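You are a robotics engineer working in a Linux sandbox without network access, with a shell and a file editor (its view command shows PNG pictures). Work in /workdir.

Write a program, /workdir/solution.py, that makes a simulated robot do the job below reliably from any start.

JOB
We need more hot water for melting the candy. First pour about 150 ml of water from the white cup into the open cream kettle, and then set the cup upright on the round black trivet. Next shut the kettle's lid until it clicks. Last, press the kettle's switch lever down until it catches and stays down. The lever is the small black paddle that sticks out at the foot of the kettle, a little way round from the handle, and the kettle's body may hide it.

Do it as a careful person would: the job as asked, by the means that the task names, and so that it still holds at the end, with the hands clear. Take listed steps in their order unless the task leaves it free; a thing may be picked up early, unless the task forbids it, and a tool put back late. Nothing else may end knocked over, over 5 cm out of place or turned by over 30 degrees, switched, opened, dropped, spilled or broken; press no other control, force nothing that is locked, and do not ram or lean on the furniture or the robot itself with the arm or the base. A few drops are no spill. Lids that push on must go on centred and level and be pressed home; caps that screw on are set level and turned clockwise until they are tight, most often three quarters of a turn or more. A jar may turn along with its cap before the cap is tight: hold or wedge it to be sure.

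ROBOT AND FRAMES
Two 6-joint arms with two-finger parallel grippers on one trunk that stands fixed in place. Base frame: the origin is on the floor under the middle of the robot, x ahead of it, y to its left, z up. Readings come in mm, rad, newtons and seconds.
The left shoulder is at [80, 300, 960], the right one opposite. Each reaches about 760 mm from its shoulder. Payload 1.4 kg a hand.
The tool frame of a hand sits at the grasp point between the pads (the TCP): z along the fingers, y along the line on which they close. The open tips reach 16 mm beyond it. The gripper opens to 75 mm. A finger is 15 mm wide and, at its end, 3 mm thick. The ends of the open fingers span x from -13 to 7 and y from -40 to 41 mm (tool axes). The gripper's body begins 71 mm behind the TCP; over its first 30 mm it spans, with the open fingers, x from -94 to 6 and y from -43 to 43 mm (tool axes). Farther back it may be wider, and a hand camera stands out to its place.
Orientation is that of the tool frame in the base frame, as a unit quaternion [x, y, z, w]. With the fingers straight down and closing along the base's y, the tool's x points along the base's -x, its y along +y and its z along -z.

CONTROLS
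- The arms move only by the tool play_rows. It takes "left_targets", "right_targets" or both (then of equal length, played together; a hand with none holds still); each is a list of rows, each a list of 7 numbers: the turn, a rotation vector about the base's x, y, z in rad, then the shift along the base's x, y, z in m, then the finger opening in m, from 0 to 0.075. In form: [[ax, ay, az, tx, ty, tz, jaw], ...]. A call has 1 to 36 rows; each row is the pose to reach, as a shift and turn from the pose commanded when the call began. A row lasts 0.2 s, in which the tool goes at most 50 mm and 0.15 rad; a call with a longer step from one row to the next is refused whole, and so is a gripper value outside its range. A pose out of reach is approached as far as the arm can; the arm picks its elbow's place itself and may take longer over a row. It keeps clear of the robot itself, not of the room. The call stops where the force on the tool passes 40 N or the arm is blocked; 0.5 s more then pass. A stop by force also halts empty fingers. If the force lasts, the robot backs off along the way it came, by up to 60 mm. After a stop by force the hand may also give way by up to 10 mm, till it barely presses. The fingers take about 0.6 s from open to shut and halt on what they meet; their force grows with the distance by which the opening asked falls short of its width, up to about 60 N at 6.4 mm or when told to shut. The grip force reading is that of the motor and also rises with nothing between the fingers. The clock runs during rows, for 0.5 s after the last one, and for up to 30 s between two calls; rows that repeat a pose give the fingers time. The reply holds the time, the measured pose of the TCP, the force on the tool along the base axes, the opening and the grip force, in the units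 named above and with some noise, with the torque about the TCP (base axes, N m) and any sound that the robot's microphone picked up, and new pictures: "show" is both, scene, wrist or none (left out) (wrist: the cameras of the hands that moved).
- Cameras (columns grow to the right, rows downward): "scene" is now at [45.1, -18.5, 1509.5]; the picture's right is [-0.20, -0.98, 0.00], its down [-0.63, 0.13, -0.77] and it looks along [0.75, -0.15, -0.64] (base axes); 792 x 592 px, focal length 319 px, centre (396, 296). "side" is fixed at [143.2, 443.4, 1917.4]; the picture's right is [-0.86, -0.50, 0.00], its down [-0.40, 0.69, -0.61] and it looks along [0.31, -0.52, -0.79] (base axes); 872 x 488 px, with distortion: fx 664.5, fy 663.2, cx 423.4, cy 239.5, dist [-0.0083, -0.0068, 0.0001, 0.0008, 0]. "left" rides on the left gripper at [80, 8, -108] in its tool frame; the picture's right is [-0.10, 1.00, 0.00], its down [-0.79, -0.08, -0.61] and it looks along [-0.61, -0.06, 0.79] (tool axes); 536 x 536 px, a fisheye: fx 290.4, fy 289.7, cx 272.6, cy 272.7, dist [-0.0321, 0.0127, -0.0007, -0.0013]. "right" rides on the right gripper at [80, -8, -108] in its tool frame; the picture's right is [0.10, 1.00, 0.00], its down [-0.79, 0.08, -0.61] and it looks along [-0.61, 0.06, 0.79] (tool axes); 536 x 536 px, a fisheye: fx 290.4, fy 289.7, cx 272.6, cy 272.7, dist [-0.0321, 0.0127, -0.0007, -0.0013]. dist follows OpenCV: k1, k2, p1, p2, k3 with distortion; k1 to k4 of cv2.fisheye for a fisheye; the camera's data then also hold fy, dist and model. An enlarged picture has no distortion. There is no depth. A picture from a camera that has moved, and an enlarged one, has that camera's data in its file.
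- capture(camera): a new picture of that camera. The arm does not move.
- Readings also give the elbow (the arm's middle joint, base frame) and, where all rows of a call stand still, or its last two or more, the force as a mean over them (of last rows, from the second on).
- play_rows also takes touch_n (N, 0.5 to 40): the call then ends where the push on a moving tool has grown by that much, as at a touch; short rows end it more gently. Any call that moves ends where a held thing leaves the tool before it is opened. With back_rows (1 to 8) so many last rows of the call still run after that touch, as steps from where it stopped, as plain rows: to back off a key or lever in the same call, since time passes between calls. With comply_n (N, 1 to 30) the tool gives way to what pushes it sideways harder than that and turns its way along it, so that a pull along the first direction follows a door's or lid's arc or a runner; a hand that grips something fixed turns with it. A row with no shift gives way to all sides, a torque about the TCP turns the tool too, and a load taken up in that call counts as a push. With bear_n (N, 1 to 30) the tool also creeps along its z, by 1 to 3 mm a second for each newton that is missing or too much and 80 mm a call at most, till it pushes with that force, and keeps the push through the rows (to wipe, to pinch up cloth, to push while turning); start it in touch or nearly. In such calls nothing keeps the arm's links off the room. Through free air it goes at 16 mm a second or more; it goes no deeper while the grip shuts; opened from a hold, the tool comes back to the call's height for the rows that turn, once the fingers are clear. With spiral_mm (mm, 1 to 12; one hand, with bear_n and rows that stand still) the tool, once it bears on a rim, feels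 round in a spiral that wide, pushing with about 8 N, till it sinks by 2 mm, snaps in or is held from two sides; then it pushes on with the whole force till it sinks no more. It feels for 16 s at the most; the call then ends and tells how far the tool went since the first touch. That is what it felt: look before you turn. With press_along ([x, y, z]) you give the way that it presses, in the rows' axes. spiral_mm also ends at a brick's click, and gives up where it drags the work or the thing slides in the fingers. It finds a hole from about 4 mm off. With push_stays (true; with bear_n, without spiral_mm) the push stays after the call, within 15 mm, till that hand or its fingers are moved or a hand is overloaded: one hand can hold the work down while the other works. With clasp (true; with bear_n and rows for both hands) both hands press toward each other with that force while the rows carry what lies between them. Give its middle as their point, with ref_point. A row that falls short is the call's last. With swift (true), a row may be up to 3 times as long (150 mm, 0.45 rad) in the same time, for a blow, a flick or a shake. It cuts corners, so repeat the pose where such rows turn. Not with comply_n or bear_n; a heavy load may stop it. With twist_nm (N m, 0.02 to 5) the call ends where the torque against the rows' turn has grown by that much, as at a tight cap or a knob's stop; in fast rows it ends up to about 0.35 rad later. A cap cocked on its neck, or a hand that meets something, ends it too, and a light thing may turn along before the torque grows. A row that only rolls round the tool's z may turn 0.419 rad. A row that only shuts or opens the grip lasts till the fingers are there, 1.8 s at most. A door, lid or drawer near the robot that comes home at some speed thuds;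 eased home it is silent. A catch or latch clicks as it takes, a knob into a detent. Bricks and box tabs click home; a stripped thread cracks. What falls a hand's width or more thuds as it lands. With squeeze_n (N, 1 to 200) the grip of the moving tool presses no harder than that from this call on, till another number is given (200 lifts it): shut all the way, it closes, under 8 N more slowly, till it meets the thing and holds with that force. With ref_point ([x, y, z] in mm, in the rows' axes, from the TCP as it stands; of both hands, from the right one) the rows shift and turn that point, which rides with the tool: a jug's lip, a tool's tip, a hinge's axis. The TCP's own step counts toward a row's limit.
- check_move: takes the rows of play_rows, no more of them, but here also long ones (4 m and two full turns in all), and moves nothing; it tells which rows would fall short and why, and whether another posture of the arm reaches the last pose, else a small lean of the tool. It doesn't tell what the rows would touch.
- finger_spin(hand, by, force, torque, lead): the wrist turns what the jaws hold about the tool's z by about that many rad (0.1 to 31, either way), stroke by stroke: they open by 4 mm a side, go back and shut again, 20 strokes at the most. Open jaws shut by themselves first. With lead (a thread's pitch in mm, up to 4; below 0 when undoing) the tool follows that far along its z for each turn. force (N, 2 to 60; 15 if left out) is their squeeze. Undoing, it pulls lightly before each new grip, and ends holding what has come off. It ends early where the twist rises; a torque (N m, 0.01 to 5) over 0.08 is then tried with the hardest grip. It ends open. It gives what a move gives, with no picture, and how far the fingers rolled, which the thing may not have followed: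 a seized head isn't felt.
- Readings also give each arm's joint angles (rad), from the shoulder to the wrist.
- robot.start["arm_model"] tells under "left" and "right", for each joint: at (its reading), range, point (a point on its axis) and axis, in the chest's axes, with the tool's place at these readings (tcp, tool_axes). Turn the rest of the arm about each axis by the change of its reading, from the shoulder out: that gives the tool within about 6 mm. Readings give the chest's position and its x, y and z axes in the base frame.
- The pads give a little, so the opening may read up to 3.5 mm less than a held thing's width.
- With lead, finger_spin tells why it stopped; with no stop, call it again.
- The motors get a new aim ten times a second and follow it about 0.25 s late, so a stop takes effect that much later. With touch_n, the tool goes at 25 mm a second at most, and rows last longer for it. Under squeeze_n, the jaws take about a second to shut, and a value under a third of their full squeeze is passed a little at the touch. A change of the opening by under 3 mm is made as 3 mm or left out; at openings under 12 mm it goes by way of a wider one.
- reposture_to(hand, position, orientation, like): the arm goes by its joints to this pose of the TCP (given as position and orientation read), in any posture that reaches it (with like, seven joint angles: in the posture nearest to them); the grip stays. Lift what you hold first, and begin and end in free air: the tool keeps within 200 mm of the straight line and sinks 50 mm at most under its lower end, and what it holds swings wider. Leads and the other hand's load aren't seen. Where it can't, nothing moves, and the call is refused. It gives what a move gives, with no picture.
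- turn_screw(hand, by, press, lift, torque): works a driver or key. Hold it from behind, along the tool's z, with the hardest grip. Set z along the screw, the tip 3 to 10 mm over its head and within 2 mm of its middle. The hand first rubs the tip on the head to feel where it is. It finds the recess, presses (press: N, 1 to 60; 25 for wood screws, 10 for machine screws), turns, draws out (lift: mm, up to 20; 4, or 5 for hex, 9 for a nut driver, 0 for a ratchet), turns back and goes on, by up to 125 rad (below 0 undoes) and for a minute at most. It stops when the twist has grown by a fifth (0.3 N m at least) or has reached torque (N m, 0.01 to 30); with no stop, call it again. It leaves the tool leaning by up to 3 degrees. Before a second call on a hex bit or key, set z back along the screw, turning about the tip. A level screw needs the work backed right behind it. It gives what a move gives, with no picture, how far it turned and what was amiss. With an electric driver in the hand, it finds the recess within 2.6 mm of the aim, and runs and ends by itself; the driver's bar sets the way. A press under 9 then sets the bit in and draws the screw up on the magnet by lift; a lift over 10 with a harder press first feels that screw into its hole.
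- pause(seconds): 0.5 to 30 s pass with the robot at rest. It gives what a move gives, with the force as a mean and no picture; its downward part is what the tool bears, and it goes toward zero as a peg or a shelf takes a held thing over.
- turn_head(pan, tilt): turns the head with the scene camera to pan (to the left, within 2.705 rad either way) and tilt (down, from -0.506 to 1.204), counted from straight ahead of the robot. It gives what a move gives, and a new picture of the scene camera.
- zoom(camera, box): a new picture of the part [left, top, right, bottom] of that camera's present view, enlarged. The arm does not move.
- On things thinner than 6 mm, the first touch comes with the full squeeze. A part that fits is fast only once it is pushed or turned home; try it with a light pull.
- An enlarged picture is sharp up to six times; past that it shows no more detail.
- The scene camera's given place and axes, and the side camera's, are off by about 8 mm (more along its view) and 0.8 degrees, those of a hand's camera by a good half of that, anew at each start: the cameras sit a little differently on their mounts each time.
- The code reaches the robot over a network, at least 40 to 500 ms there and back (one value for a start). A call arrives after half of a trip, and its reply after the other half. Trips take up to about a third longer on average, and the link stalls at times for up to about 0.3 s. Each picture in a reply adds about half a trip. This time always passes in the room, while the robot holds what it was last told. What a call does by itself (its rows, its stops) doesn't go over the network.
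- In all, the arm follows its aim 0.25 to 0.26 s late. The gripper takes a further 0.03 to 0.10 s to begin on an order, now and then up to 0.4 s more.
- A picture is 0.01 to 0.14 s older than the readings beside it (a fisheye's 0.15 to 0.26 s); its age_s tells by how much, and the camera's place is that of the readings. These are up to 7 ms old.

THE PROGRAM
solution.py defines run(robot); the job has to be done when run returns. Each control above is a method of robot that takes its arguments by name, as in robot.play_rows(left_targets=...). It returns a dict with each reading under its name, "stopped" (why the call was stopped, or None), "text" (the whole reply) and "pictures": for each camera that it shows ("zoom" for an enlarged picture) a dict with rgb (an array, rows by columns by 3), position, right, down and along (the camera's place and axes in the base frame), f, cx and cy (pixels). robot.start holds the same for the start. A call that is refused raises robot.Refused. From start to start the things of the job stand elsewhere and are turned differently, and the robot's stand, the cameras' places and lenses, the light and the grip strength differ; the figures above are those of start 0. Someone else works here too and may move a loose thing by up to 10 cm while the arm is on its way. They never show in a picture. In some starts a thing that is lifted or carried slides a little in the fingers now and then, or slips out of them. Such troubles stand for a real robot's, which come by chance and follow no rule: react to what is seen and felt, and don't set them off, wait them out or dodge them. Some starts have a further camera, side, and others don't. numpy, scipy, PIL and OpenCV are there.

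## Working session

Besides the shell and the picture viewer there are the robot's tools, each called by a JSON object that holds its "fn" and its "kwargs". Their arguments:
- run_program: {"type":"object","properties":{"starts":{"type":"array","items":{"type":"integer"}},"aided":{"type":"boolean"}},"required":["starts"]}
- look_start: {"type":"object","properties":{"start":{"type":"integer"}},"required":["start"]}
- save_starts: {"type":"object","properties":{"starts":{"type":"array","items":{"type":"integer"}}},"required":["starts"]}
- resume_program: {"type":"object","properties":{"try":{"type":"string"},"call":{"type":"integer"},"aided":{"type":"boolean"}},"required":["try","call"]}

Start 0 reads:
clock: 0.0
left_position: [305.9, 300.1, 1033.2]
left_orientation: [0.004, 1.0, 0.003, 0.002]
left_ft_force: [0.5, 0.3, 0.1]
left_torque: [0.0, 0.01, 0.02]
left_opening: 75.0
left_grasp_force: 0.0
left_joint angles: [0.003, 0.084, 0.0, 1.525, 1.529, 1.578, -0.005]
left_elbow: [102.1, 300.1, 1222.8]
right_position: [236.2, -462.0, 1034.2]
right_orientation: [0.003, 1.0, -0.003, -0.002]
right_ft_force: [0.3, 1.4, 0.3]
right_torque: [-0.02, 0.0, -0.01]
right_opening: 75.0
right_grasp_force: 0.1
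right_joint angles: [-0.632, 0.024, 0.0, 1.587, 1.531, 1.576, -0.627]
right_elbow: [81.0, -316.0, 1224.0]
chest position: [0.1, 0.0, 960.1]
chest axes: [[1.0, 0.0, 0.0], [0.0, 1.0, 0.0], [0.0, 0.0, 1.0]]
head pan, tilt: [-0.199, 0.7]
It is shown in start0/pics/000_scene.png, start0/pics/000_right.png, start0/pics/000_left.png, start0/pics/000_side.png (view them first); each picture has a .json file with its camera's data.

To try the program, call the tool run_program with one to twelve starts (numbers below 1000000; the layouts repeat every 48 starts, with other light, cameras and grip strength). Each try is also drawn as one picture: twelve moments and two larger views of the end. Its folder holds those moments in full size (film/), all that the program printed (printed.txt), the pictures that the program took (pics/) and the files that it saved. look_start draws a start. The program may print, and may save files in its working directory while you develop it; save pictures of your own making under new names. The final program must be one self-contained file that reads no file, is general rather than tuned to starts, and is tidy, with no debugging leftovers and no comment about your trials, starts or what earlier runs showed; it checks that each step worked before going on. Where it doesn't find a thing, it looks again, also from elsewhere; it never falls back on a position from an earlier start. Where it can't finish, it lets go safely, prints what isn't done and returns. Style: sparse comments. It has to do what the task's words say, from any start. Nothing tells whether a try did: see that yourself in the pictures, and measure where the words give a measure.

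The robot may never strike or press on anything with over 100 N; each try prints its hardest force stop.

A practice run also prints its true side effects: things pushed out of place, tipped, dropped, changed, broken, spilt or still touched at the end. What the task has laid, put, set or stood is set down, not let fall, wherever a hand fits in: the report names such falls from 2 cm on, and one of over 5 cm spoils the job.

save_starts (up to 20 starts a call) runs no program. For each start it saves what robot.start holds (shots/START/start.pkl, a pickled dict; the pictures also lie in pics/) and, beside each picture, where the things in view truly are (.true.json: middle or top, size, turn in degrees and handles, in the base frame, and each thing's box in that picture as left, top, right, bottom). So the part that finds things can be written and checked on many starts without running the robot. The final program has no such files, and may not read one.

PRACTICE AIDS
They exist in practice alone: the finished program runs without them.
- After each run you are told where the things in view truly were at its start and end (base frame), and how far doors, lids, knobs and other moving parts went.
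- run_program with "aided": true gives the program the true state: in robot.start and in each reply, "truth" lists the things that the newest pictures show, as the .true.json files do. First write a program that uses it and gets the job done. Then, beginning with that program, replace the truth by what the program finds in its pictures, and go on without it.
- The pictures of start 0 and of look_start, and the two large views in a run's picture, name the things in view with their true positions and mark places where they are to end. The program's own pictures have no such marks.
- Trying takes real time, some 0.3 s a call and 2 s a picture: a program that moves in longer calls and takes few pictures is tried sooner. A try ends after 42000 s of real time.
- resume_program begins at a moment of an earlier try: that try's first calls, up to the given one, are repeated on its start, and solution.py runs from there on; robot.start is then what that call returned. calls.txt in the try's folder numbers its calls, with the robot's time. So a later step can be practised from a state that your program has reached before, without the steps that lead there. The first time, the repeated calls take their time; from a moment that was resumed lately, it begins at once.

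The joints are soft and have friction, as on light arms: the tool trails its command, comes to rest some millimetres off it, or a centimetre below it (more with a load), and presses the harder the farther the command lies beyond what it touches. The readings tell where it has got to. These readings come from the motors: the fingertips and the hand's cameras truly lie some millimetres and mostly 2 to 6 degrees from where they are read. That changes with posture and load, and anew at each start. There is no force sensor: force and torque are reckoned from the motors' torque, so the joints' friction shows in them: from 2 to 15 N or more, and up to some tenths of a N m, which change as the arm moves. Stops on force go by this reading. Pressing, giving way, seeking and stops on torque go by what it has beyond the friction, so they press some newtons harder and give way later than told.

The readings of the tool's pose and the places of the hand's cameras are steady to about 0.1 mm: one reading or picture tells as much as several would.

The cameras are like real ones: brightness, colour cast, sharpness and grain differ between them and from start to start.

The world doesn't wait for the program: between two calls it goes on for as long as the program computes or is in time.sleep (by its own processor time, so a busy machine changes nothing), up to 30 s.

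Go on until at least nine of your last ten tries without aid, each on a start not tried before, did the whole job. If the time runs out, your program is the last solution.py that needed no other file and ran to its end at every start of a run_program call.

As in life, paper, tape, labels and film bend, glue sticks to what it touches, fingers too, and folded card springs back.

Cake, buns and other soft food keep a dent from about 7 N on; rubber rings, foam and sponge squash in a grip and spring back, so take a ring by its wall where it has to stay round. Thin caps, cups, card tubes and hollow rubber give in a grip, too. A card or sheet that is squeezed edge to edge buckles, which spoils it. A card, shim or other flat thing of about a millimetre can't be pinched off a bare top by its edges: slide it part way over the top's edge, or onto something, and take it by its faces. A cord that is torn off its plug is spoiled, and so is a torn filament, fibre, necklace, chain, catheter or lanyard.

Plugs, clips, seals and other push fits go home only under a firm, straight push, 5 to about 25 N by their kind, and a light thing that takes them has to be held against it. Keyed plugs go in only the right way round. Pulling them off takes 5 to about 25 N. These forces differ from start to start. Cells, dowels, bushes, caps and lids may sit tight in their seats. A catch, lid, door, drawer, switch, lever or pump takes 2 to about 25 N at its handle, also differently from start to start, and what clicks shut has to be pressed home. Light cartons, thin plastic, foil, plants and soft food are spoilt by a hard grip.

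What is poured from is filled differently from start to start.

```bash
cd /workdir; ls -laR . | head -50; cat start0/pics/*.json | head -150; nproc; free -g
```

```text
.:
total 16
drwxr-xr-x  4 agent agent 4096 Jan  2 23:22 .
drwxr-xr-x 22 root  root  4096 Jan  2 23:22 ..
drwxr-xr-x  2 agent agent 4096 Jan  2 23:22 pics
drwxr-xr-x  3 agent agent 4096 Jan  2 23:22 start0

./pics:
total 8
drwxr-xr-x 2 agent agent 4096 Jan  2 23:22 .
drwxr-xr-x 4 agent agent 4096 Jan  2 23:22 ..

./start0:
total 12
drwxr-xr-x 3 agent agent 4096 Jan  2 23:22 .
drwxr-xr-x 4 agent agent 4096 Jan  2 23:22 ..
drwxr-xr-x 2 agent agent 4096 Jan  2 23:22 pics

./start0/pics:
total 2184
drwxr-xr-x 2 agent agent   4096 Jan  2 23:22 .
drwxr-xr-x 3 agent agent   4096 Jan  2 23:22 ..
-rw-r--r-- 1 agent agent    274 Jan  1  1970 000_left.json
-rw-r--r-- 1 agent agent 460510 Jan  1  1970 000_left.png
-rw-r--r-- 1 agent agent    275 Jan  1  1970 000_right.json
-rw-r--r-- 1 agent agent 419299 Jan  1  1970 000_right.png
-rw-r--r-- 1 agent agent    196 Jan  1  1970 000_scene.json
-rw-r--r-- 1 agent agent 700974 Jan  1  1970 000_scene.png
-rw-r--r-- 1 agent agent    276 Jan  1  1970 000_side.json
-rw-r--r-- 1 agent agent 621751 Jan  1  1970 000_side.png
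{"position": [224.8, 308.1, 1140.9], "right": [0.1058, 0.9944, 0.0056], "down": [0.7846, -0.087, 0.6138], "along": [0.6108, -0.0605, -0.7895], "f": 290.4, "cx": 272.6, "cy": 272.7, "fy": 289.7, "dist": [-0.0321, 0.0127, -0.0007, -0.0013], "model": "fisheye", "age_s": 0.193}{"position": [156.3, -469.0, 1142.8], "right": [-0.0924, 0.9957, -0.0051], "down": [0.7895, 0.0764, 0.6089], "along": [0.6067, 0.0522, -0.7931], "f": 290.4, "cx": 272.6, "cy": 272.7, "fy": 289.7, "dist": [-0.0321, 0.0127, -0.0007, -0.0013], "model": "fisheye", "age_s": 0.22}{"position": [45.1, -18.5, 1509.5], "right": [-0.1984, -0.9801, 0.0], "down": [-0.6308, 0.1277, -0.7654], "along": [0.7502, -0.1519, -0.6436], "f": 319.4, "cx": 396.0, "cy": 296.0, "age_s": 0.094}{"position": [143.2, 443.4, 1917.4], "right": [-0.8633, -0.5047, 0.0], "down": [-0.4008, 0.6855, -0.6078], "along": [0.3068, -0.5247, -0.7941], "f": 664.5, "cx": 423.4, "cy": 239.5, "fy": 663.2, "dist": [-0.0083, -0.0068, 0.0001, 0.0008, 0], "model": "radial", "age_s": 0.087}2
               total        used        free      shared  buff/cache   available
Mem:               3           0           3           0           0           3
Swap:              0           0           0
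```

View /workdir/start0/pics/000_scene.png

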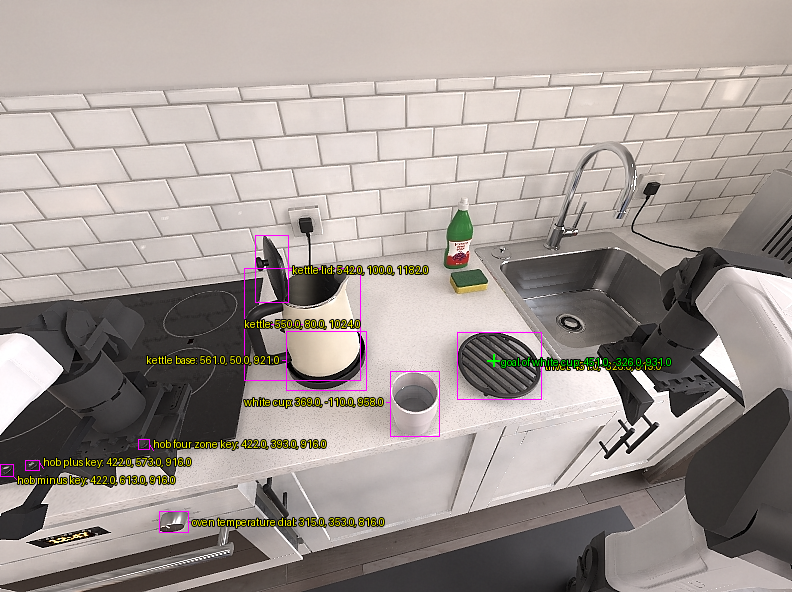

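View /workdir/start0/pics/000_right.png

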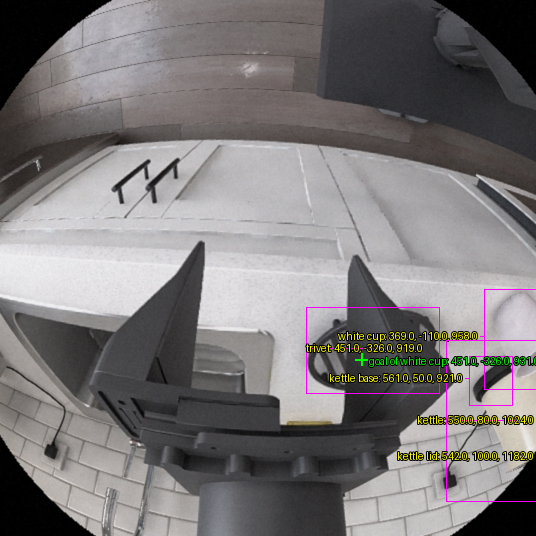

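View /workdir/start0/pics/000_left.png

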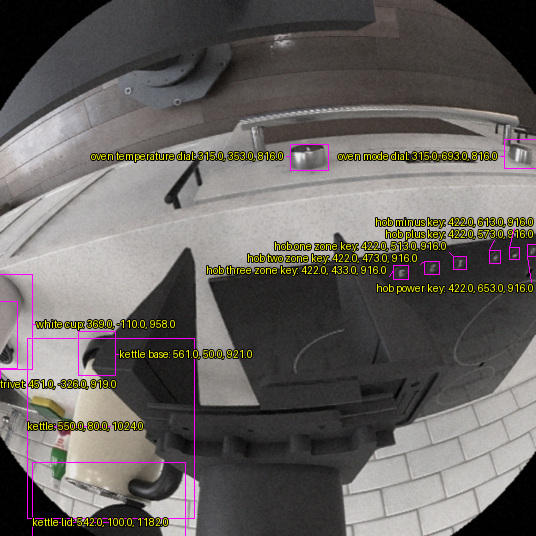

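View /workdir/start0/pics/000_side.png

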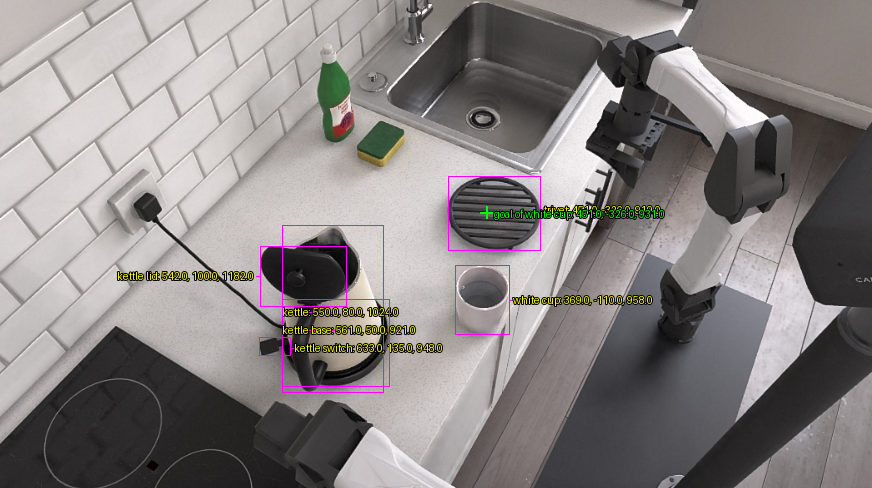

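{"fn": "save_starts", "kwargs": {"starts": [0,1,2,3,4,5,6,7,8,9,10,11,12,13,14,15,16,17,18,19]}}

```text
shots/0: start.pkl, pics/000_scene.true.json, pics/000_right.true.json, pics/000_left.true.json, pics/000_side.true.json
shots/1: start.pkl, pics/000_scene.true.json, pics/000_right.true.json, pics/000_left.true.json, pics/000_side.true.json
shots/2: start.pkl, pics/000_scene.true.json, pics/000_right.true.json, pics/000_left.true.json, pics/000_side.true.json
shots/3: start.pkl, pics/000_scene.true.json, pics/000_right.true.json, pics/000_left.true.json, pics/000_side.true.json
shots/4: start.pkl, pics/000_scene.true.json, pics/000_right.true.json, pics/000_left.true.json, pics/000_side.true.json
shots/5: start.pkl, pics/000_scene.true.json, pics/000_right.true.json, pics/000_left.true.json, pics/000_side.true.json
shots/6: start.pkl, pics/000_scene.true.json, pics/000_right.true.json, pics/000_left.true.json, pics/000_side.true.json
shots/7: start.pkl, pics/000_scene.true.json, pics/000_right.true.json, pics/000_left.true.json, pics/000_side.true.json
shots/8: start.pkl, pics/000_scene.true.json, pics/000_right.true.json, pics/000_left.true.json, pics/000_side.true.json
shots/9: start.pkl, pics/000_scene.true.json, pics/000_right.true.json, pics/000_left.true.json, pics/000_side.true.json
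shots/10: start.pkl, pics/000_scene.true.json, pics/000_right.true.json, pics/000_left.true.json, pics/000_side.true.json
shots/11: start.pkl, pics/000_scene.true.json, pics/000_right.true.json, pics/000_left.true.json, pics/000_side.true.json
shots/12: start.pkl, pics/000_scene.true.json, pics/000_right.true.json, pics/000_left.true.json, pics/000_side.true.json
shots/13: start.pkl, pics/000_scene.true.json, pics/000_right.true.json, pics/000_left.true.json, pics/000_side.true.json
shots/14: start.pkl, pics/000_scene.true.json, pics/000_right.true.json, pics/000_left.true.json, pics/000_side.true.json
shots/15: start.pkl, pics/000_scene.true.json, pics/000_right.true.json, pics/000_left.true.json, pics/000_side.true.json
shots/16: start.pkl, pics/000_scene.true.json, pics/000_right.true.json, pics/000_left.true.json, pics/000_side.true.json
shots/17: start.pkl, pics/000_scene.true.json, pics/000_right.true.json, pics/000_left.true.json, pics/000_side.true.json
shots/18: start.pkl, pics/000_scene.true.json, pics/000_right.true.json, pics/000_left.true.json, pics/000_side.true.json
shots/19: start.pkl, pics/000_scene.true.json, pics/000_right.true.json, pics/000_left.true.json, pics/000_side.true.json
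```

```bash
cd /workdir; ls shots/0 shots/0/pics; cat shots/0/pics/000_side.true.json; echo; cat shots/0/pics/000_scene.true.json; echo; python3 -c "
import pickle
s=pickle.load(open('shots/0/start.pkl','rb'))
for k,v in s.items():
    if k=='pictures':
        for c,p in v.items(): print(c,{a:(b if a!='rgb' else b.shape) for a,b in p.items()})
    else: print(k,v)
"; python3 -V; pip list 2>/dev/null; which gcc g++ cc
```

```text
shots/0:
pics
start.pkl

shots/0/pics:
000_left.json
000_left.png
000_left.true.json
000_right.json
000_right.png
000_right.true.json
000_scene.json
000_scene.png
000_scene.true.json
000_side.json
000_side.png
000_side.true.json
{"time_s": 0.0, "things": [{"name": "white cup", "centre": [369.0, -110.0, 958.0], "size": [88.0, 86.0, 95.0], "yaw": -11.0, "tilt": 0, "foot_top_z": [910.0, 1005.0], "box": [455, 265, 509, 334]}, {"name": "kettle", "centre": [550.0, 80.0, 1024.0], "size": [219.0, 156.0, 196.0], "yaw": 110.0, "tilt": 0, "foot_top_z": [926.0, 1122.0], "handles": [[518.0, 168.0, 1039.0]], "box": [282, 225, 383, 392]}, {"name": "trivet", "centre": [451.0, -326.0, 919.0], "size": [180.0, 180.0, 18.0], "yaw": -154.0, "tilt": 0, "foot_top_z": [910.0, 928.0], "box": [448, 176, 540, 250]}, {"name": "kettle lid", "centre": [542.0, 100.0, 1182.0], "handles": [[535.0, 120.0, 1202.0]], "moves": "turns", "axis": [-0.94, -0.34, 0.0], "pivot": [540.0, 108.0, 1125.0], "now": 82.0, "shut_open": [0.0, 82.0], "box": [260, 246, 346, 306]}, {"name": "kettle switch", "centre": [633.0, 135.0, 948.0], "handles": [[636.0, 139.0, 952.0]], "moves": "turns", "axis": [-0.76, 0.65, 0.0], "pivot": [607.0, 105.0, 948.0], "now": 0.0, "shut_open": [0.0, 14.0], "box": [259, 337, 290, 355]}, {"name": "hob four zone key", "centre": [422.0, 393.0, 916.0], "handles": [[422.0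, 393.0, 918.0]], "moves": "slides", "axis": [0.0, 0.0, -1.0], "now": -0.0, "shut_open": [0.0, 2.0]}, {"name": "hob three zone key", "centre": [422.0, 433.0, 916.0], "handles": [[422.0, 433.0, 918.0]], "moves": "slides", "axis": [0.0, 0.0, -1.0], "now": -0.0, "shut_open": [0.0, 2.0]}, {"name": "oven temperature dial", "centre": [315.0, 353.0, 816.0], "handles": [[312.0, 353.0, 816.0]], "moves": "turns", "axis": [1.0, 0.0, 0.0], "pivot": [326.0, 353.0, 816.0], "now": -0.0, "shut_open": [0.0, 260.0]}, {"name": "hob two zone key", "centre": [422.0, 473.0, 916.0], "handles": [[422.0, 473.0, 918.0]], "moves": "slides", "axis": [0.0, 0.0, -1.0], "now": -0.0, "shut_open": [0.0, 2.0]}, {"name": "hob one zone key", "centre": [422.0, 513.0, 916.0], "handles": [[422.0, 513.0, 918.0]], "moves": "slides", "axis": [0.0, 0.0, -1.0], "now": -0.0, "shut_open": [0.0, 2.0]}, {"name": "hob plus key", "centre": [422.0, 573.0, 916.0], "handles": [[422.0, 573.0, 918.0]], "moves": "slides", "axis": [0.0, 0.0, -1.0], "now": -0.0, "shut_open": [0.0, 2.0]}, {"name": "hob minus key", "centre": [422.0, 613.0, 916.0], "handles": [[422.0, 613.0, 918.0]], "moves": "slides", "axis": [0.0, 0.0, -1.0], "now": -0.0, "shut_open": [0.0, 2.0]}, {"name": "kettle base", "centre": [561.0, 50.0, 921.0], "size": [179.0, 179.0, 23.0], "yaw": -71.0, "tilt": 0, "foot_top_z": [910.0, 933.0], "box": [282, 299, 389, 386]}, {"name": "hob power key", "centre": [422.0, 653.0, 916.0], "handles": [[422.0, 653.0, 918.0]], "moves": "slides", "axis": [0.0, 0.0, -1.0], "now": -0.0, "shut_open": [0.0, 2.0]}, {"name": "oven mode dial", "centre": [315.0, 693.0, 816.0], "handles": [[312.0, 693.0, 816.0]], "moves": "turns", "axis": [1.0, 0.0, 0.0], "pivot": [326.0, 693.0, 816.0], "now": -0.0, "shut_open": [0.0, 270.0]}]}
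{"time_s": 0.0, "things": [{"name": "white cup", "centre": [369.0, -110.0, 958.0], "size": [88.0, 86.0, 95.0], "yaw": -11.0, "tilt": 0, "foot_top_z": [910.0, 1005.0], "box": [390, 371, 439, 436]}, {"name": "kettle", "centre": [550.0, 80.0, 1024.0], "size": [219.0, 156.0, 196.0], "yaw": 110.0, "tilt": 0, "foot_top_z": [926.0, 1122.0], "handles": [[518.0, 168.0, 1039.0]], "box": [244, 268, 360, 380]}, {"name": "trivet", "centre": [451.0, -326.0, 919.0], "size": [180.0, 180.0, 18.0], "yaw": -154.0, "tilt": 0, "foot_top_z": [910.0, 928.0], "box": [457, 332, 541, 399]}, {"name": "kettle lid", "centre": [542.0, 100.0, 1182.0], "handles": [[535.0, 120.0, 1202.0]], "moves": "turns", "axis": [-0.94, -0.34, 0.0], "pivot": [540.0, 108.0, 1125.0], "now": 82.0, "shut_open": [0.0, 82.0], "box": [255, 235, 288, 302]}, {"name": "kettle switch", "centre": [633.0, 135.0, 948.0], "handles": [[636.0, 139.0, 952.0]], "moves": "turns", "axis": [-0.76, 0.65, 0.0], "pivot": [607.0, 105.0, 948.0], "now": 0.0, "shut_open": [0.0, 14.0]}, {"name": "hob four zone key", "centre": [422.0, 393.0, 916.0], "handles": [[422.0, 393.0, 918.0]], "moves": "slides", "axis": [0.0, 0.0, -1.0], "now": -0.0, "shut_open": [0.0, 2.0], "box": [138, 439, 149, 449]}, {"name": "hob three zone key", "centre": [422.0, 433.0, 916.0], "handles": [[422.0, 433.0, 918.0]], "moves": "slides", "axis": [0.0, 0.0, -1.0], "now": -0.0, "shut_open": [0.0, 2.0]}, {"name": "oven temperature dial", "centre": [315.0, 353.0, 816.0], "handles": [[312.0, 353.0, 816.0]], "moves": "turns", "axis": [1.0, 0.0, 0.0], "pivot": [326.0, 353.0, 816.0], "now": -0.0, "shut_open": [0.0, 260.0], "box": [159, 511, 188, 532]}, {"name": "hob two zone key", "centre": [422.0, 473.0, 916.0], "handles": [[422.0, 473.0, 918.0]], "moves": "slides", "axis": [0.0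, 0.0, -1.0], "now": -0.0, "shut_open": [0.0, 2.0]}, {"name": "hob one zone key", "centre": [422.0, 513.0, 916.0], "handles": [[422.0, 513.0, 918.0]], "moves": "slides", "axis": [0.0, 0.0, -1.0], "now": -0.0, "shut_open": [0.0, 2.0]}, {"name": "hob plus key", "centre": [422.0, 573.0, 916.0], "handles": [[422.0, 573.0, 918.0]], "moves": "slides", "axis": [0.0, 0.0, -1.0], "now": -0.0, "shut_open": [0.0, 2.0], "box": [25, 460, 39, 470]}, {"name": "hob minus key", "centre": [422.0, 613.0, 916.0], "handles": [[422.0, 613.0, 918.0]], "moves": "slides", "axis": [0.0, 0.0, -1.0], "now": -0.0, "shut_open": [0.0, 2.0], "box": [0, 464, 13, 476]}, {"name": "kettle base", "centre": [561.0, 50.0, 921.0], "size": [179.0, 179.0, 23.0], "yaw": -71.0, "tilt": 0, "foot_top_z": [910.0, 933.0], "box": [286, 331, 366, 390]}, {"name": "hob power key", "centre": [422.0, 653.0, 916.0], "handles": [[422.0, 653.0, 918.0]], "moves": "slides", "axis": [0.0, 0.0, -1.0], "now": -0.0, "shut_open": [0.0, 2.0]}, {"name": "oven mode dial", "centre": [315.0, 693.0, 816.0], "handles": [[312.0, 693.0, 816.0]], "moves": "turns", "axis": [1.0, 0.0, 0.0], "pivot": [326.0, 693.0, 816.0], "now": -0.0, "shut_open": [0.0, 270.0]}]}
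stopped None
text clock: 0.0
left_position: [305.9, 300.1, 1033.2]
left_orientation: [0.004, 1.0, 0.003, 0.002]
left_ft_force: [0.5, 0.3, 0.1]
left_torque: [0.0, 0.01, 0.02]
left_opening: 75.0
left_grasp_force: 0.0
left_joint angles: [0.003, 0.084, 0.0, 1.525, 1.529, 1.578, -0.005]
left_elbow: [102.1, 300.1, 1222.8]
right_position: [236.2, -462.0, 1034.2]
right_orientation: [0.003, 1.0, -0.003, -0.002]
right_ft_force: [0.3, 1.4, 0.3]
right_torque: [-0.02, 0.0, -0.01]
right_opening: 75.0
right_grasp_force: 0.1
right_joint angles: [-0.632, 0.024, 0.0, 1.587, 1.531, 1.576, -0.627]
right_elbow: [81.0, -316.0, 1224.0]
chest position: [0.1, 0.0, 960.1]
chest axes: [[1.0, 0.0, 0.0], [0.0, 1.0, 0.0], [0.0, 0.0, 1.0]]
head pan, tilt: [-0.199, 0.7]
clock 0.0
left_position [305.9, 300.1, 1033.2]
left_orientation [0.004, 1.0, 0.003, 0.002]
left_ft_force [0.5, 0.3, 0.1]
left_torque [0.0, 0.01, 0.02]
left_opening 75.0
left_grasp_force 0.0
left_joint angles [0.003, 0.084, 0.0, 1.525, 1.529, 1.578, -0.005]
left_elbow [102.1, 300.1, 1222.8]
right_position [236.2, -462.0, 1034.2]
right_orientation [0.003, 1.0, -0.003, -0.002]
right_ft_force [0.3, 1.4, 0.3]
right_torque [-0.02, 0.0, -0.01]
right_opening 75.0
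right_grasp_force 0.1
right_joint angles [-0.632, 0.024, 0.0, 1.587, 1.531, 1.576, -0.627]
right_elbow [81.0, -316.0, 1224.0]
chest position [0.1, 0.0, 960.1]
chest axes [[1.0, 0.0, 0.0], [0.0, 1.0, 0.0], [0.0, 0.0, 1.0]]
head pan, tilt [-0.199, 0.7]
scene {'position': array([  45.1,  -18.5, 1509.5]), 'right': array([-0.1984, -0.9801,  0.    ]), 'down': array([-0.6308,  0.1277, -0.7654]), 'along': array([ 0.7502, -0.1519, -0.6436]), 'f': 319.4, 'cx': 396.0, 'cy': 296.0, 'age_s': 0.094, 'rgb': (592, 792, 3)}
right {'position': array([ 156.3, -469. , 1142.8]), 'right': array([-0.0924,  0.9957, -0.0051]), 'down': array([0.7895, 0.0764, 0.6089]), 'along': array([ 0.6067,  0.0522, -0.7931]), 'f': 290.4, 'cx': 272.6, 'cy': 272.7, 'fy': 289.7, 'dist': array([-0.0321,  0.0127, -0.0007, -0.0013]), 'model': 'fisheye', 'age_s': 0.22, 'rgb': (536, 536, 3)}
left {'position': array([ 224.8,  308.1, 1140.9]), 'right': array([0.1058, 0.9944, 0.0056]), 'down': array([ 0.7846, -0.087 ,  0.6138]), 'along': array([ 0.6108, -0.0605, -0.7895]), 'f': 290.4, 'cx': 272.6, 'cy': 272.7, 'fy': 289.7, 'dist': array([-0.0321,  0.0127, -0.0007, -0.0013]), 'model': 'fisheye', 'age_s': 0.193, 'rgb': (536, 536, 3)}
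side {'position': array([ 143.2,  443.4, 1917.4]), 'right': array([-0.8633, -0.5047,  0.    ]), 'down': array([-0.4008,  0.6855, -0.6078]), 'along': array([ 0.3068, -0.5247, -0.7941]), 'f': 664.5, 'cx': 423.4, 'cy': 239.5, 'fy': 663.2, 'dist': array([-0.0083, -0.0068,  0.0001,  0.0008,  0.    ]), 'model': 'radial', 'age_s': 0.087, 'rgb': (488, 872, 3)}
arm_model {'left': {'at': [0.00384, 0.08343, 0.0, 1.52629, 1.52891, 1.5769, -0.00454], 'range': [[-2.58309, 3.01942], [-1.53589, 2.05949], [0.0, 0.0], [0.03491, 3.05433], [-1.53589, 1.53589], [0.03491, 3.10669], [-2.05949, 2.05949]], 'point': [[60.0, 300.0, -40.9], [80.0, 299.9, 0.0], [80.0, 299.9, 0.0], [102.0, 299.8, 263.1], [349.1, 298.8, 313.5], [388.8, 298.7, 239.7], [349.5, 299.1, 204.2]], 'axis': [[0.0, 0.0, -1.0], [0.0039, 1.0, 0.0], [0.0, 0.0, 0.0], [0.0039, 1.0, 0.0], [0.0039, 1.0, 0.0], [1.0, -0.0039, 0.0031], [-0.0031, -0.0061, 1.0]], 'slides': [False, False, False, False, False, False, False], 'tcp': [305.9, 300.3, 73.1], 'tool_axes': [[-1.0, 0.0084, -0.0031], [0.0084, 0.9999, 0.0062], [0.0031, 0.0061, -1.0]]}, 'right': {'at': [-0.63198, 0.02391, 0.0, 1.58633, 1.53118, 1.57603, -0.62675], 'range': [[-2.58309, 3.01942], [-1.53589, 2.05949], [0.0, 0.0], [0.03491, 3.05433], [-1.53589, 1.53589], [0.03491, 3.10669], [-2.05949, 2.05949]], 'point': [[60.0, -300.0, -40.9], [76.2, -311.8, 0.0], [76.2, -311.8, 0.0], [81.2, -315.5, 263.9], [280.7, -461.5, 314.2], [312.6, -484.9, 240.3], [280.6, -461.7, 204.9]], 'axis': [[0.0, 0.0, 1.0], [0.5907, 0.8069, 0.0], [0.0, 0.0, 0.0], [0.5907, 0.8069, 0.0], [0.5907, 0.8069, 0.0], [-0.8069, 0.5907, -0.0003], [-0.0028, -0.0044, -1.0]], 'slides': [False, False, False, False, False, False, False], 'tcp': [236.2, -462.1, 74.1], 'tool_axes': [[-1.0, 0.0051, 0.0028], [0.0051, 1.0, -0.0044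], [-0.0028, -0.0044, -1.0]]}}
Python 3.13.15which: no gcc in (/usr/local/sbin:/usr/local/bin:/usr/sbin:/usr/bin:/sbin:/bin)
which: no g++ in (/usr/local/sbin:/usr/local/bin:/usr/sbin:/usr/bin:/sbin:/bin)
which: no cc in (/usr/local/sbin:/usr/local/bin:/usr/sbin:/usr/bin:/sbin:/bin)
```

{"fn": "save_starts", "kwargs": {"starts": [20,21,22,23,24,25,26,27,28,29,30,31,32,33,34,35]}}

```text
shots/20: start.pkl, pics/000_scene.true.json, pics/000_right.true.json, pics/000_left.true.json, pics/000_side.true.json
shots/21: start.pkl, pics/000_scene.true.json, pics/000_right.true.json, pics/000_left.true.json, pics/000_side.true.json
shots/22: start.pkl, pics/000_scene.true.json, pics/000_right.true.json, pics/000_left.true.json, pics/000_side.true.json
shots/23: start.pkl, pics/000_scene.true.json, pics/000_right.true.json, pics/000_left.true.json, pics/000_side.true.json
shots/24: start.pkl, pics/000_scene.true.json, pics/000_right.true.json, pics/000_left.true.json, pics/000_side.true.json
shots/25: start.pkl, pics/000_scene.true.json, pics/000_right.true.json, pics/000_left.true.json, pics/000_side.true.json
shots/26: start.pkl, pics/000_scene.true.json, pics/000_right.true.json, pics/000_left.true.json, pics/000_side.true.json
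shots/27: start.pkl, pics/000_scene.true.json, pics/000_right.true.json, pics/000_left.true.json, pics/000_side.true.json
shots/28: start.pkl, pics/000_scene.true.json, pics/000_right.true.json, pics/000_left.true.json, pics/000_side.true.json
shots/29: start.pkl, pics/000_scene.true.json, pics/000_right.true.json, pics/000_left.true.json, pics/000_side.true.json
shots/30: start.pkl, pics/000_scene.true.json, pics/000_right.true.json, pics/000_left.true.json, pics/000_side.true.json
shots/31: start.pkl, pics/000_scene.true.json, pics/000_right.true.json, pics/000_left.true.json, pics/000_side.true.json
shots/32: start.pkl, pics/000_scene.true.json, pics/000_right.true.json, pics/000_left.true.json, pics/000_side.true.json
shots/33: start.pkl, pics/000_scene.true.json, pics/000_right.true.json, pics/000_left.true.json, pics/000_side.true.json
shots/34: start.pkl, pics/000_scene.true.json, pics/000_right.true.json, pics/000_left.true.json, pics/000_side.true.json
shots/35: start.pkl, pics/000_scene.true.json, pics/000_right.true.json, pics/000_left.true.json, pics/000_side.true.json
```

```bash
cd /workdir; mkdir -p dev; cat > dev/common.py <<'E'
import pickle, json, glob, os, numpy as np
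def load(n):
    s=pickle.load(open(f'/workdir/shots/{n}/start.pkl','rb'))
    T={}
    for f in sorted(glob.glob(f'/workdir/shots/{n}/pics/*.true.json')):
        cam=os.path.basename(f).split('_')[1].split('.')[0]
        for t in json.load(open(f))['things']:
            d=T.setdefault(t['name'],dict(t,boxes={}))
            if 'box' in t: d['boxes'][cam]=t['box']
    return s,T
def starts():
    return sorted(int(x) for x in os.listdir('/workdir/shots'))
E
python3 -c "
import sys; sys.path.insert(0,'dev')
from common import *
import scipy, cv2, PIL
print(np.__version__,scipy.__version__,cv2.__version__)
for n in starts():
    s,T=load(n)
    c=T['white cup'];k=T['kettle'];b=T['kettle base'];l=T['kettle lid'];w=T['kettle switch'];t=T['trivet']
    sw=np.array(w['handles'][0])-b['centre']
    print(n,'cup',c['centre'],c['size'],'| base',b['centre'],b['size'],'yaw',k['yaw'],k['size'],k['foot_top_z'],'| lid',l['now'],'sw ang %.0f r %.0f'%(np.degrees(np.arctan2(sw[1],sw[0])),np.hypot(*sw[:2])),'| triv',t['centre'],t['size'],'side' in s['pictures'])
"; python3 -c "help('modules')" 2>/dev/null | tail -80
```

```text
2.3.5 1.16.1 4.12.0
0 cup [369.0, -110.0, 958.0] [88.0, 86.0, 95.0] | base [561.0, 50.0, 921.0] [179.0, 179.0, 23.0] yaw 110.0 [219.0, 156.0, 196.0] [926.0, 1122.0] | lid 82.0 sw ang 50 r 116 | triv [451.0, -326.0, 919.0] [180.0, 180.0, 18.0] True
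1 cup [540.0, -43.0, 958.0] [88.0, 86.0, 95.0] | base [561.0, 150.0, 921.0] [179.0, 179.0, 23.0] yaw 110.0 [219.0, 156.0, 196.0] [926.0, 1122.0] | lid 82.0 sw ang 50 r 116 | triv [426.0, -246.0, 919.0] [180.0, 180.0, 18.0] True
2 cup [529.0, -54.0, 958.0] [88.0, 86.0, 95.0] | base [561.0, 150.0, 921.0] [179.0, 179.0, 23.0] yaw 110.0 [219.0, 156.0, 196.0] [926.0, 1122.0] | lid 82.0 sw ang 50 r 116 | triv [514.0, -225.0, 919.0] [180.0, 180.0, 18.0] True
3 cup [399.0, -149.0, 958.0] [88.0, 86.0, 95.0] | base [561.0, 50.0, 921.0] [179.0, 179.0, 23.0] yaw 110.0 [219.0, 156.0, 196.0] [926.0, 1122.0] | lid 82.0 sw ang 50 r 116 | triv [542.0, -342.0, 919.0] [180.0, 180.0, 18.0] True
4 cup [425.0, -117.0, 958.0] [88.0, 86.0, 95.0] | base [611.0, 100.0, 921.0] [179.0, 179.0, 23.0] yaw 110.0 [219.0, 156.0, 196.0] [926.0, 1122.0] | lid 82.0 sw ang 50 r 116 | triv [622.0, -289.0, 919.0] [180.0, 180.0, 18.0] True
5 cup [403.0, -141.0, 958.0] [88.0, 86.0, 95.0] | base [561.0, 50.0, 921.0] [179.0, 179.0, 23.0] yaw 110.0 [219.0, 156.0, 196.0] [926.0, 1122.0] | lid 82.0 sw ang 50 r 116 | triv [460.0, -335.0, 919.0] [180.0, 180.0, 18.0] True
6 cup [455.0, -34.0, 958.0] [88.0, 86.0, 95.0] | base [561.0, 150.0, 921.0] [179.0, 179.0, 23.0] yaw 110.0 [219.0, 156.0, 196.0] [926.0, 1122.0] | lid 82.0 sw ang 50 r 116 | triv [522.0, -259.0, 919.0] [180.0, 180.0, 18.0] True
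7 cup [391.0, -144.0, 958.0] [88.0, 86.0, 95.0] | base [561.0, 50.0, 921.0] [179.0, 179.0, 23.0] yaw 110.0 [219.0, 156.0, 196.0] [926.0, 1122.0] | lid 81.8 sw ang 50 r 116 | triv [576.0, -228.0, 919.0] [180.0, 180.0, 18.0] True
8 cup [417.0, -119.0, 958.0] [88.0, 86.0, 95.0] | base [611.0, 0.0, 921.0] [179.0, 179.0, 23.0] yaw 110.0 [219.0, 156.0, 196.0] [926.0, 1122.0] | lid 82.0 sw ang 50 r 116 | triv [566.0, -309.0, 919.0] [180.0, 180.0, 18.0] True
9 cup [379.0, -131.0, 958.0] [88.0, 86.0, 95.0] | base [561.0, 50.0, 921.0] [179.0, 179.0, 23.0] yaw 110.0 [219.0, 156.0, 196.0] [926.0, 1122.0] | lid 82.0 sw ang 50 r 116 | triv [550.0, -307.0, 919.0] [180.0, 180.0, 18.0] True
10 cup [423.0, 59.0, 958.0] [88.0, 86.0, 95.0] | base [611.0, 200.0, 921.0] [179.0, 179.0, 23.0] yaw 110.0 [219.0, 156.0, 196.0] [926.0, 1122.0] | lid 82.0 sw ang 50 r 116 | triv [464.0, -171.0, 919.0] [180.0, 180.0, 18.0] True
11 cup [418.0, -78.0, 958.0] [88.0, 86.0, 95.0] | base [611.0, 0.0, 921.0] [179.0, 179.0, 23.0] yaw 110.0 [219.0, 156.0, 196.0] [926.0, 1122.0] | lid 81.8 sw ang 50 r 116 | triv [615.0, -278.0, 919.0] [180.0, 180.0, 18.0] True
12 cup [464.0, -89.0, 958.0] [88.0, 86.0, 95.0] | base [611.0, 150.0, 921.0] [179.0, 179.0, 23.0] yaw 110.0 [219.0, 156.0, 196.0] [926.0, 1122.0] | lid 82.0 sw ang 50 r 116 | triv [478.0, -256.0, 919.0] [180.0, 180.0, 18.0] True
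13 cup [460.0, -90.0, 958.0] [88.0, 86.0, 95.0] | base [611.0, 100.0, 921.0] [179.0, 179.0, 23.0] yaw 110.0 [219.0, 156.0, 196.0] [926.0, 1122.0] | lid 82.0 sw ang 50 r 116 | triv [481.0, -300.0, 919.0] [180.0, 180.0, 18.0] True
14 cup [422.0, -158.0, 958.0] [88.0, 86.0, 95.0] | base [611.0, 0.0, 921.0] [179.0, 179.0, 23.0] yaw 110.0 [219.0, 156.0, 196.0] [926.0, 1122.0] | lid 82.0 sw ang 50 r 116 | triv [502.0, -348.0, 919.0] [180.0, 180.0, 18.0] True
15 cup [427.0, -19.0, 958.0] [88.0, 86.0, 95.0] | base [611.0, 150.0, 921.0] [179.0, 179.0, 23.0] yaw 110.0 [219.0, 156.0, 196.0] [926.0, 1122.0] | lid 82.0 sw ang 50 r 116 | triv [472.0, -222.0, 919.0] [180.0, 180.0, 18.0] True
16 cup [457.0, -129.0, 958.0] [88.0, 86.0, 95.0] | base [561.0, 100.0, 921.0] [179.0, 179.0, 23.0] yaw 110.0 [219.0, 156.0, 196.0] [926.0, 1122.0] | lid 82.0 sw ang 50 r 116 | triv [537.0, -326.0, 919.0] [180.0, 180.0, 18.0] True
17 cup [455.0, -39.0, 958.0] [88.0, 86.0, 95.0] | base [561.0, 150.0, 921.0] [179.0, 179.0, 23.0] yaw 110.0 [219.0, 156.0, 196.0] [926.0, 1122.0] | lid 82.0 sw ang 50 r 116 | triv [480.0, -237.0, 919.0] [180.0, 180.0, 18.0] True
18 cup [428.0, -72.0, 958.0] [88.0, 86.0, 95.0] | base [561.0, 150.0, 921.0] [179.0, 179.0, 23.0] yaw 110.0 [219.0, 156.0, 196.0] [926.0, 1122.0] | lid 82.0 sw ang 50 r 116 | triv [546.0, -268.0, 919.0] [180.0, 180.0, 18.0] True
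19 cup [460.0, -90.0, 958.0] [88.0, 86.0, 95.0] | base [611.0, 100.0, 921.0] [179.0, 179.0, 23.0] yaw 110.0 [219.0, 156.0, 196.0] [926.0, 1122.0] | lid 82.0 sw ang 50 r 116 | triv [516.0, -297.0, 919.0] [180.0, 180.0, 18.0] True
20 cup [403.0, -148.0, 958.0] [88.0, 86.0, 95.0] | base [561.0, 50.0, 921.0] [179.0, 179.0, 23.0] yaw 110.0 [219.0, 156.0, 196.0] [926.0, 1122.0] | lid 82.0 sw ang 50 r 116 | triv [448.0, -308.0, 919.0] [180.0, 180.0, 18.0] True
21 cup [450.0, -156.0, 958.0] [88.0, 86.0, 95.0] | base [561.0, 50.0, 921.0] [179.0, 179.0, 23.0] yaw 110.0 [219.0, 156.0, 196.0] [926.0, 1122.0] | lid 82.0 sw ang 50 r 116 | triv [469.0, -333.0, 919.0] [180.0, 180.0, 18.0] True
22 cup [415.0, -125.0, 958.0] [88.0, 86.0, 95.0] | base [611.0, 100.0, 921.0] [179.0, 179.0, 23.0] yaw 110.0 [219.0, 156.0, 196.0] [926.0, 1122.0] | lid 82.0 sw ang 50 r 116 | triv [601.0, -281.0, 919.0] [180.0, 180.0, 18.0] True
23 cup [430.0, -185.0, 958.0] [88.0, 86.0, 95.0] | base [611.0, 100.0, 921.0] [179.0, 179.0, 23.0] yaw 110.0 [219.0, 156.0, 196.0] [926.0, 1122.0] | lid 81.8 sw ang 50 r 116 | triv [626.0, -220.0, 919.0] [180.0, 180.0, 18.0] True
24 cup [420.0, -120.0, 958.0] [88.0, 86.0, 95.0] | base [611.0, 0.0, 921.0] [179.0, 179.0, 23.0] yaw 110.0 [219.0, 156.0, 196.0] [926.0, 1122.0] | lid 81.8 sw ang 50 r 116 | triv [618.0, -301.0, 919.0] [180.0, 180.0, 18.0] True
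25 cup [425.0, -108.0, 958.0] [88.0, 86.0, 95.0] | base [561.0, 100.0, 921.0] [179.0, 179.0, 23.0] yaw 110.0 [219.0, 156.0, 196.0] [926.0, 1122.0] | lid 82.0 sw ang 50 r 116 | triv [528.0, -312.0, 919.0] [180.0, 180.0, 18.0] True
26 cup [479.0, -89.0, 958.0] [88.0, 86.0, 95.0] | base [561.0, 100.0, 921.0] [179.0, 179.0, 23.0] yaw 110.0 [219.0, 156.0, 196.0] [926.0, 1122.0] | lid 82.0 sw ang 50 r 116 | triv [429.0, -276.0, 919.0] [180.0, 180.0, 18.0] True
27 cup [462.0, -26.0, 958.0] [88.0, 86.0, 95.0] | base [661.0, 50.0, 921.0] [179.0, 179.0, 23.0] yaw 110.0 [219.0, 156.0, 196.0] [926.0, 1122.0] | lid 82.0 sw ang 50 r 116 | triv [614.0, -344.0, 919.0] [180.0, 180.0, 18.0] True
28 cup [383.0, -187.0, 958.0] [88.0, 86.0, 95.0] | base [561.0, 50.0, 921.0] [179.0, 179.0, 23.0] yaw 110.0 [219.0, 156.0, 196.0] [926.0, 1122.0] | lid 82.0 sw ang 50 r 116 | triv [589.0, -284.0, 919.0] [180.0, 180.0, 18.0] True
29 cup [441.0, -54.0, 958.0] [88.0, 86.0, 95.0] | base [611.0, 150.0, 921.0] [179.0, 179.0, 23.0] yaw 110.0 [219.0, 156.0, 196.0] [926.0, 1122.0] | lid 82.0 sw ang 50 r 116 | triv [631.0, -238.0, 919.0] [180.0, 180.0, 18.0] True
30 cup [433.0, -67.0, 958.0] [88.0, 86.0, 95.0] | base [611.0, 100.0, 921.0] [179.0, 179.0, 23.0] yaw 110.0 [219.0, 156.0, 196.0] [926.0, 1122.0] | lid 82.0 sw ang 50 r 116 | triv [556.0, -295.0, 919.0] [180.0, 180.0, 18.0] True
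31 cup [429.0, 27.0, 958.0] [88.0, 86.0, 95.0] | base [611.0, 100.0, 921.0] [179.0, 179.0, 23.0] yaw 110.0 [219.0, 156.0, 196.0] [926.0, 1122.0] | lid 82.0 sw ang 50 r 116 | triv [450.0, -282.0, 919.0] [180.0, 180.0, 18.0] True
32 cup [584.0, -101.0, 958.0] [88.0, 86.0, 95.0] | base [611.0, 100.0, 921.0] [179.0, 179.0, 23.0] yaw 110.0 [219.0, 156.0, 196.0] [926.0, 1122.0] | lid 82.0 sw ang 50 r 116 | triv [584.0, -307.0, 919.0] [180.0, 180.0, 18.0] True
__future__          _string             fileinput           resource
__hello__           _strptime           fnmatch             rlcompleter
__phello__          _struct             fractions           robot_link
_abc                _suggestions        fsspec              runpy
_aix_support        _symtable           ftplib              sched
_android_support    _sysconfig          functools           scipy
_apple_support      _sysconfigdata__linux_x86_64-linux-gnu gc                  secrets
_ast                _testbuffer         genericpath         select
_asyncio            _testcapi           getopt              selectors
_bisect             _testclinic         getpass             shelve
_blake2             _testclinic_limited gettext             shlex
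_bz2                _testexternalinspection glfw                shutil
_codecs             _testimportmultiple glob                signal
_codecs_cn          _testinternalcapi   graphlib            site
_codecs_hk          _testlimitedcapi    grp                 smtplib
_codecs_iso2022     _testmultiphase     gzip                socket
_codecs_jp          _testsinglephase    hashlib             socketserver
_codecs_kr          _thread             heapq               sqlite3
_codecs_tw          _threading_local    hmac                sre_compile
_collections        _tokenize           html                sre_constants
_collections_abc    _tracemalloc        http                sre_parse
_colorize           _typing             idlelib             ssl
_compat_pickle      _uuid               imaplib             stat
_compression        _warnings           importlib           statistics
_contextvars        _weakref            importlib_resources string
_csv                _weakrefset         inspect             stringprep
_ctypes             _xxtestfuzz         io                  struct
_ctypes_test        _zoneinfo           ipaddress           subprocess
_curses             abc                 itertools           symtable
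_curses_panel       absl                json                sys
_datetime           antigravity         keyword             sysconfig
_dbm                argparse            linecache           syslog
_decimal            array               locale              tabnanny
_elementtree        ast                 logging             tarfile
_functools          asyncio             lzma                tempfile
_gdbm               atexit              mailbox             termios
_hashlib            base64              marshal             test
_heapq              bdb                 math                textwrap
_imp                binascii            mimetypes           this
_interpchannels     bisect              mmap                threading
_interpqueues       builtins            modulefinder        time
_interpreters       bz2                 mujoco              timeit
_io                 cProfile            multiprocessing     tkinter
_ios_support        calendar            netrc               token
_json               cmath               ntpath              tokenize
_locale             cmd                 nturl2path          tomllib
_lsprof             code                numbers             trace
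_lzma               codecs              numpy               traceback
_markupbase         codeop              opcode              tracemalloc
_md5                collections         operator            tty
_multibytecodec     colorsys            optparse            turtle
_multiprocessing    compileall          os                  turtledemo
_opcode             concurrent          pathlib             types
_opcode_metadata    configparser        pdb                 typing
_operator           contextlib          pickle              typing_extensions
_osx_support        contextvars         pickletools         unicodedata
_pickle             copy                pkgutil             unittest
_posixshmem         copyreg             platform            urllib
_posixsubprocess    csv                 plistlib            uuid
_py_abc             ctypes              poplib              venv
_pydatetime         curses              posix               warnings
_pydecimal          cv2                 posixpath           wave
_pyio               dataclasses         pprint              weakref
_pylong             datetime            profile             webbrowser
_pyrepl             dbm                 pstats              wsgiref
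_queue              decimal             pty                 xml
_random             difflib             pwd                 xmlrpc
_sha1               dis                 py_compile          xxlimited
_sha2               doctest             pyclbr              xxlimited_35
_sha3               email               pydoc               xxsubtype
_signal             encodings           pydoc_data          zipapp
_sitebuiltins       ensurepip           pyexpat             zipfile
_socket             enum                queue               zipimport
_sqlite3            errno               quopri              zipp
_sre                etils               random              zlib
_ssl                faulthandler        re                  zoneinfo

Enter any module name to get more help.  Or, type "modules spam" to search
for modules whose name or summary contain the string "spam".
Traceback (most recent call last):
  File "<string>", line 8, in <module>
    c=T['white cup'];k=T['kettle'];b=T['kettle base'];l=T['kettle lid'];w=T['kettle switch'];t=T['trivet']
                                     ~^^^^^^^^^^^^^^^
KeyError: 'kettle base'
```

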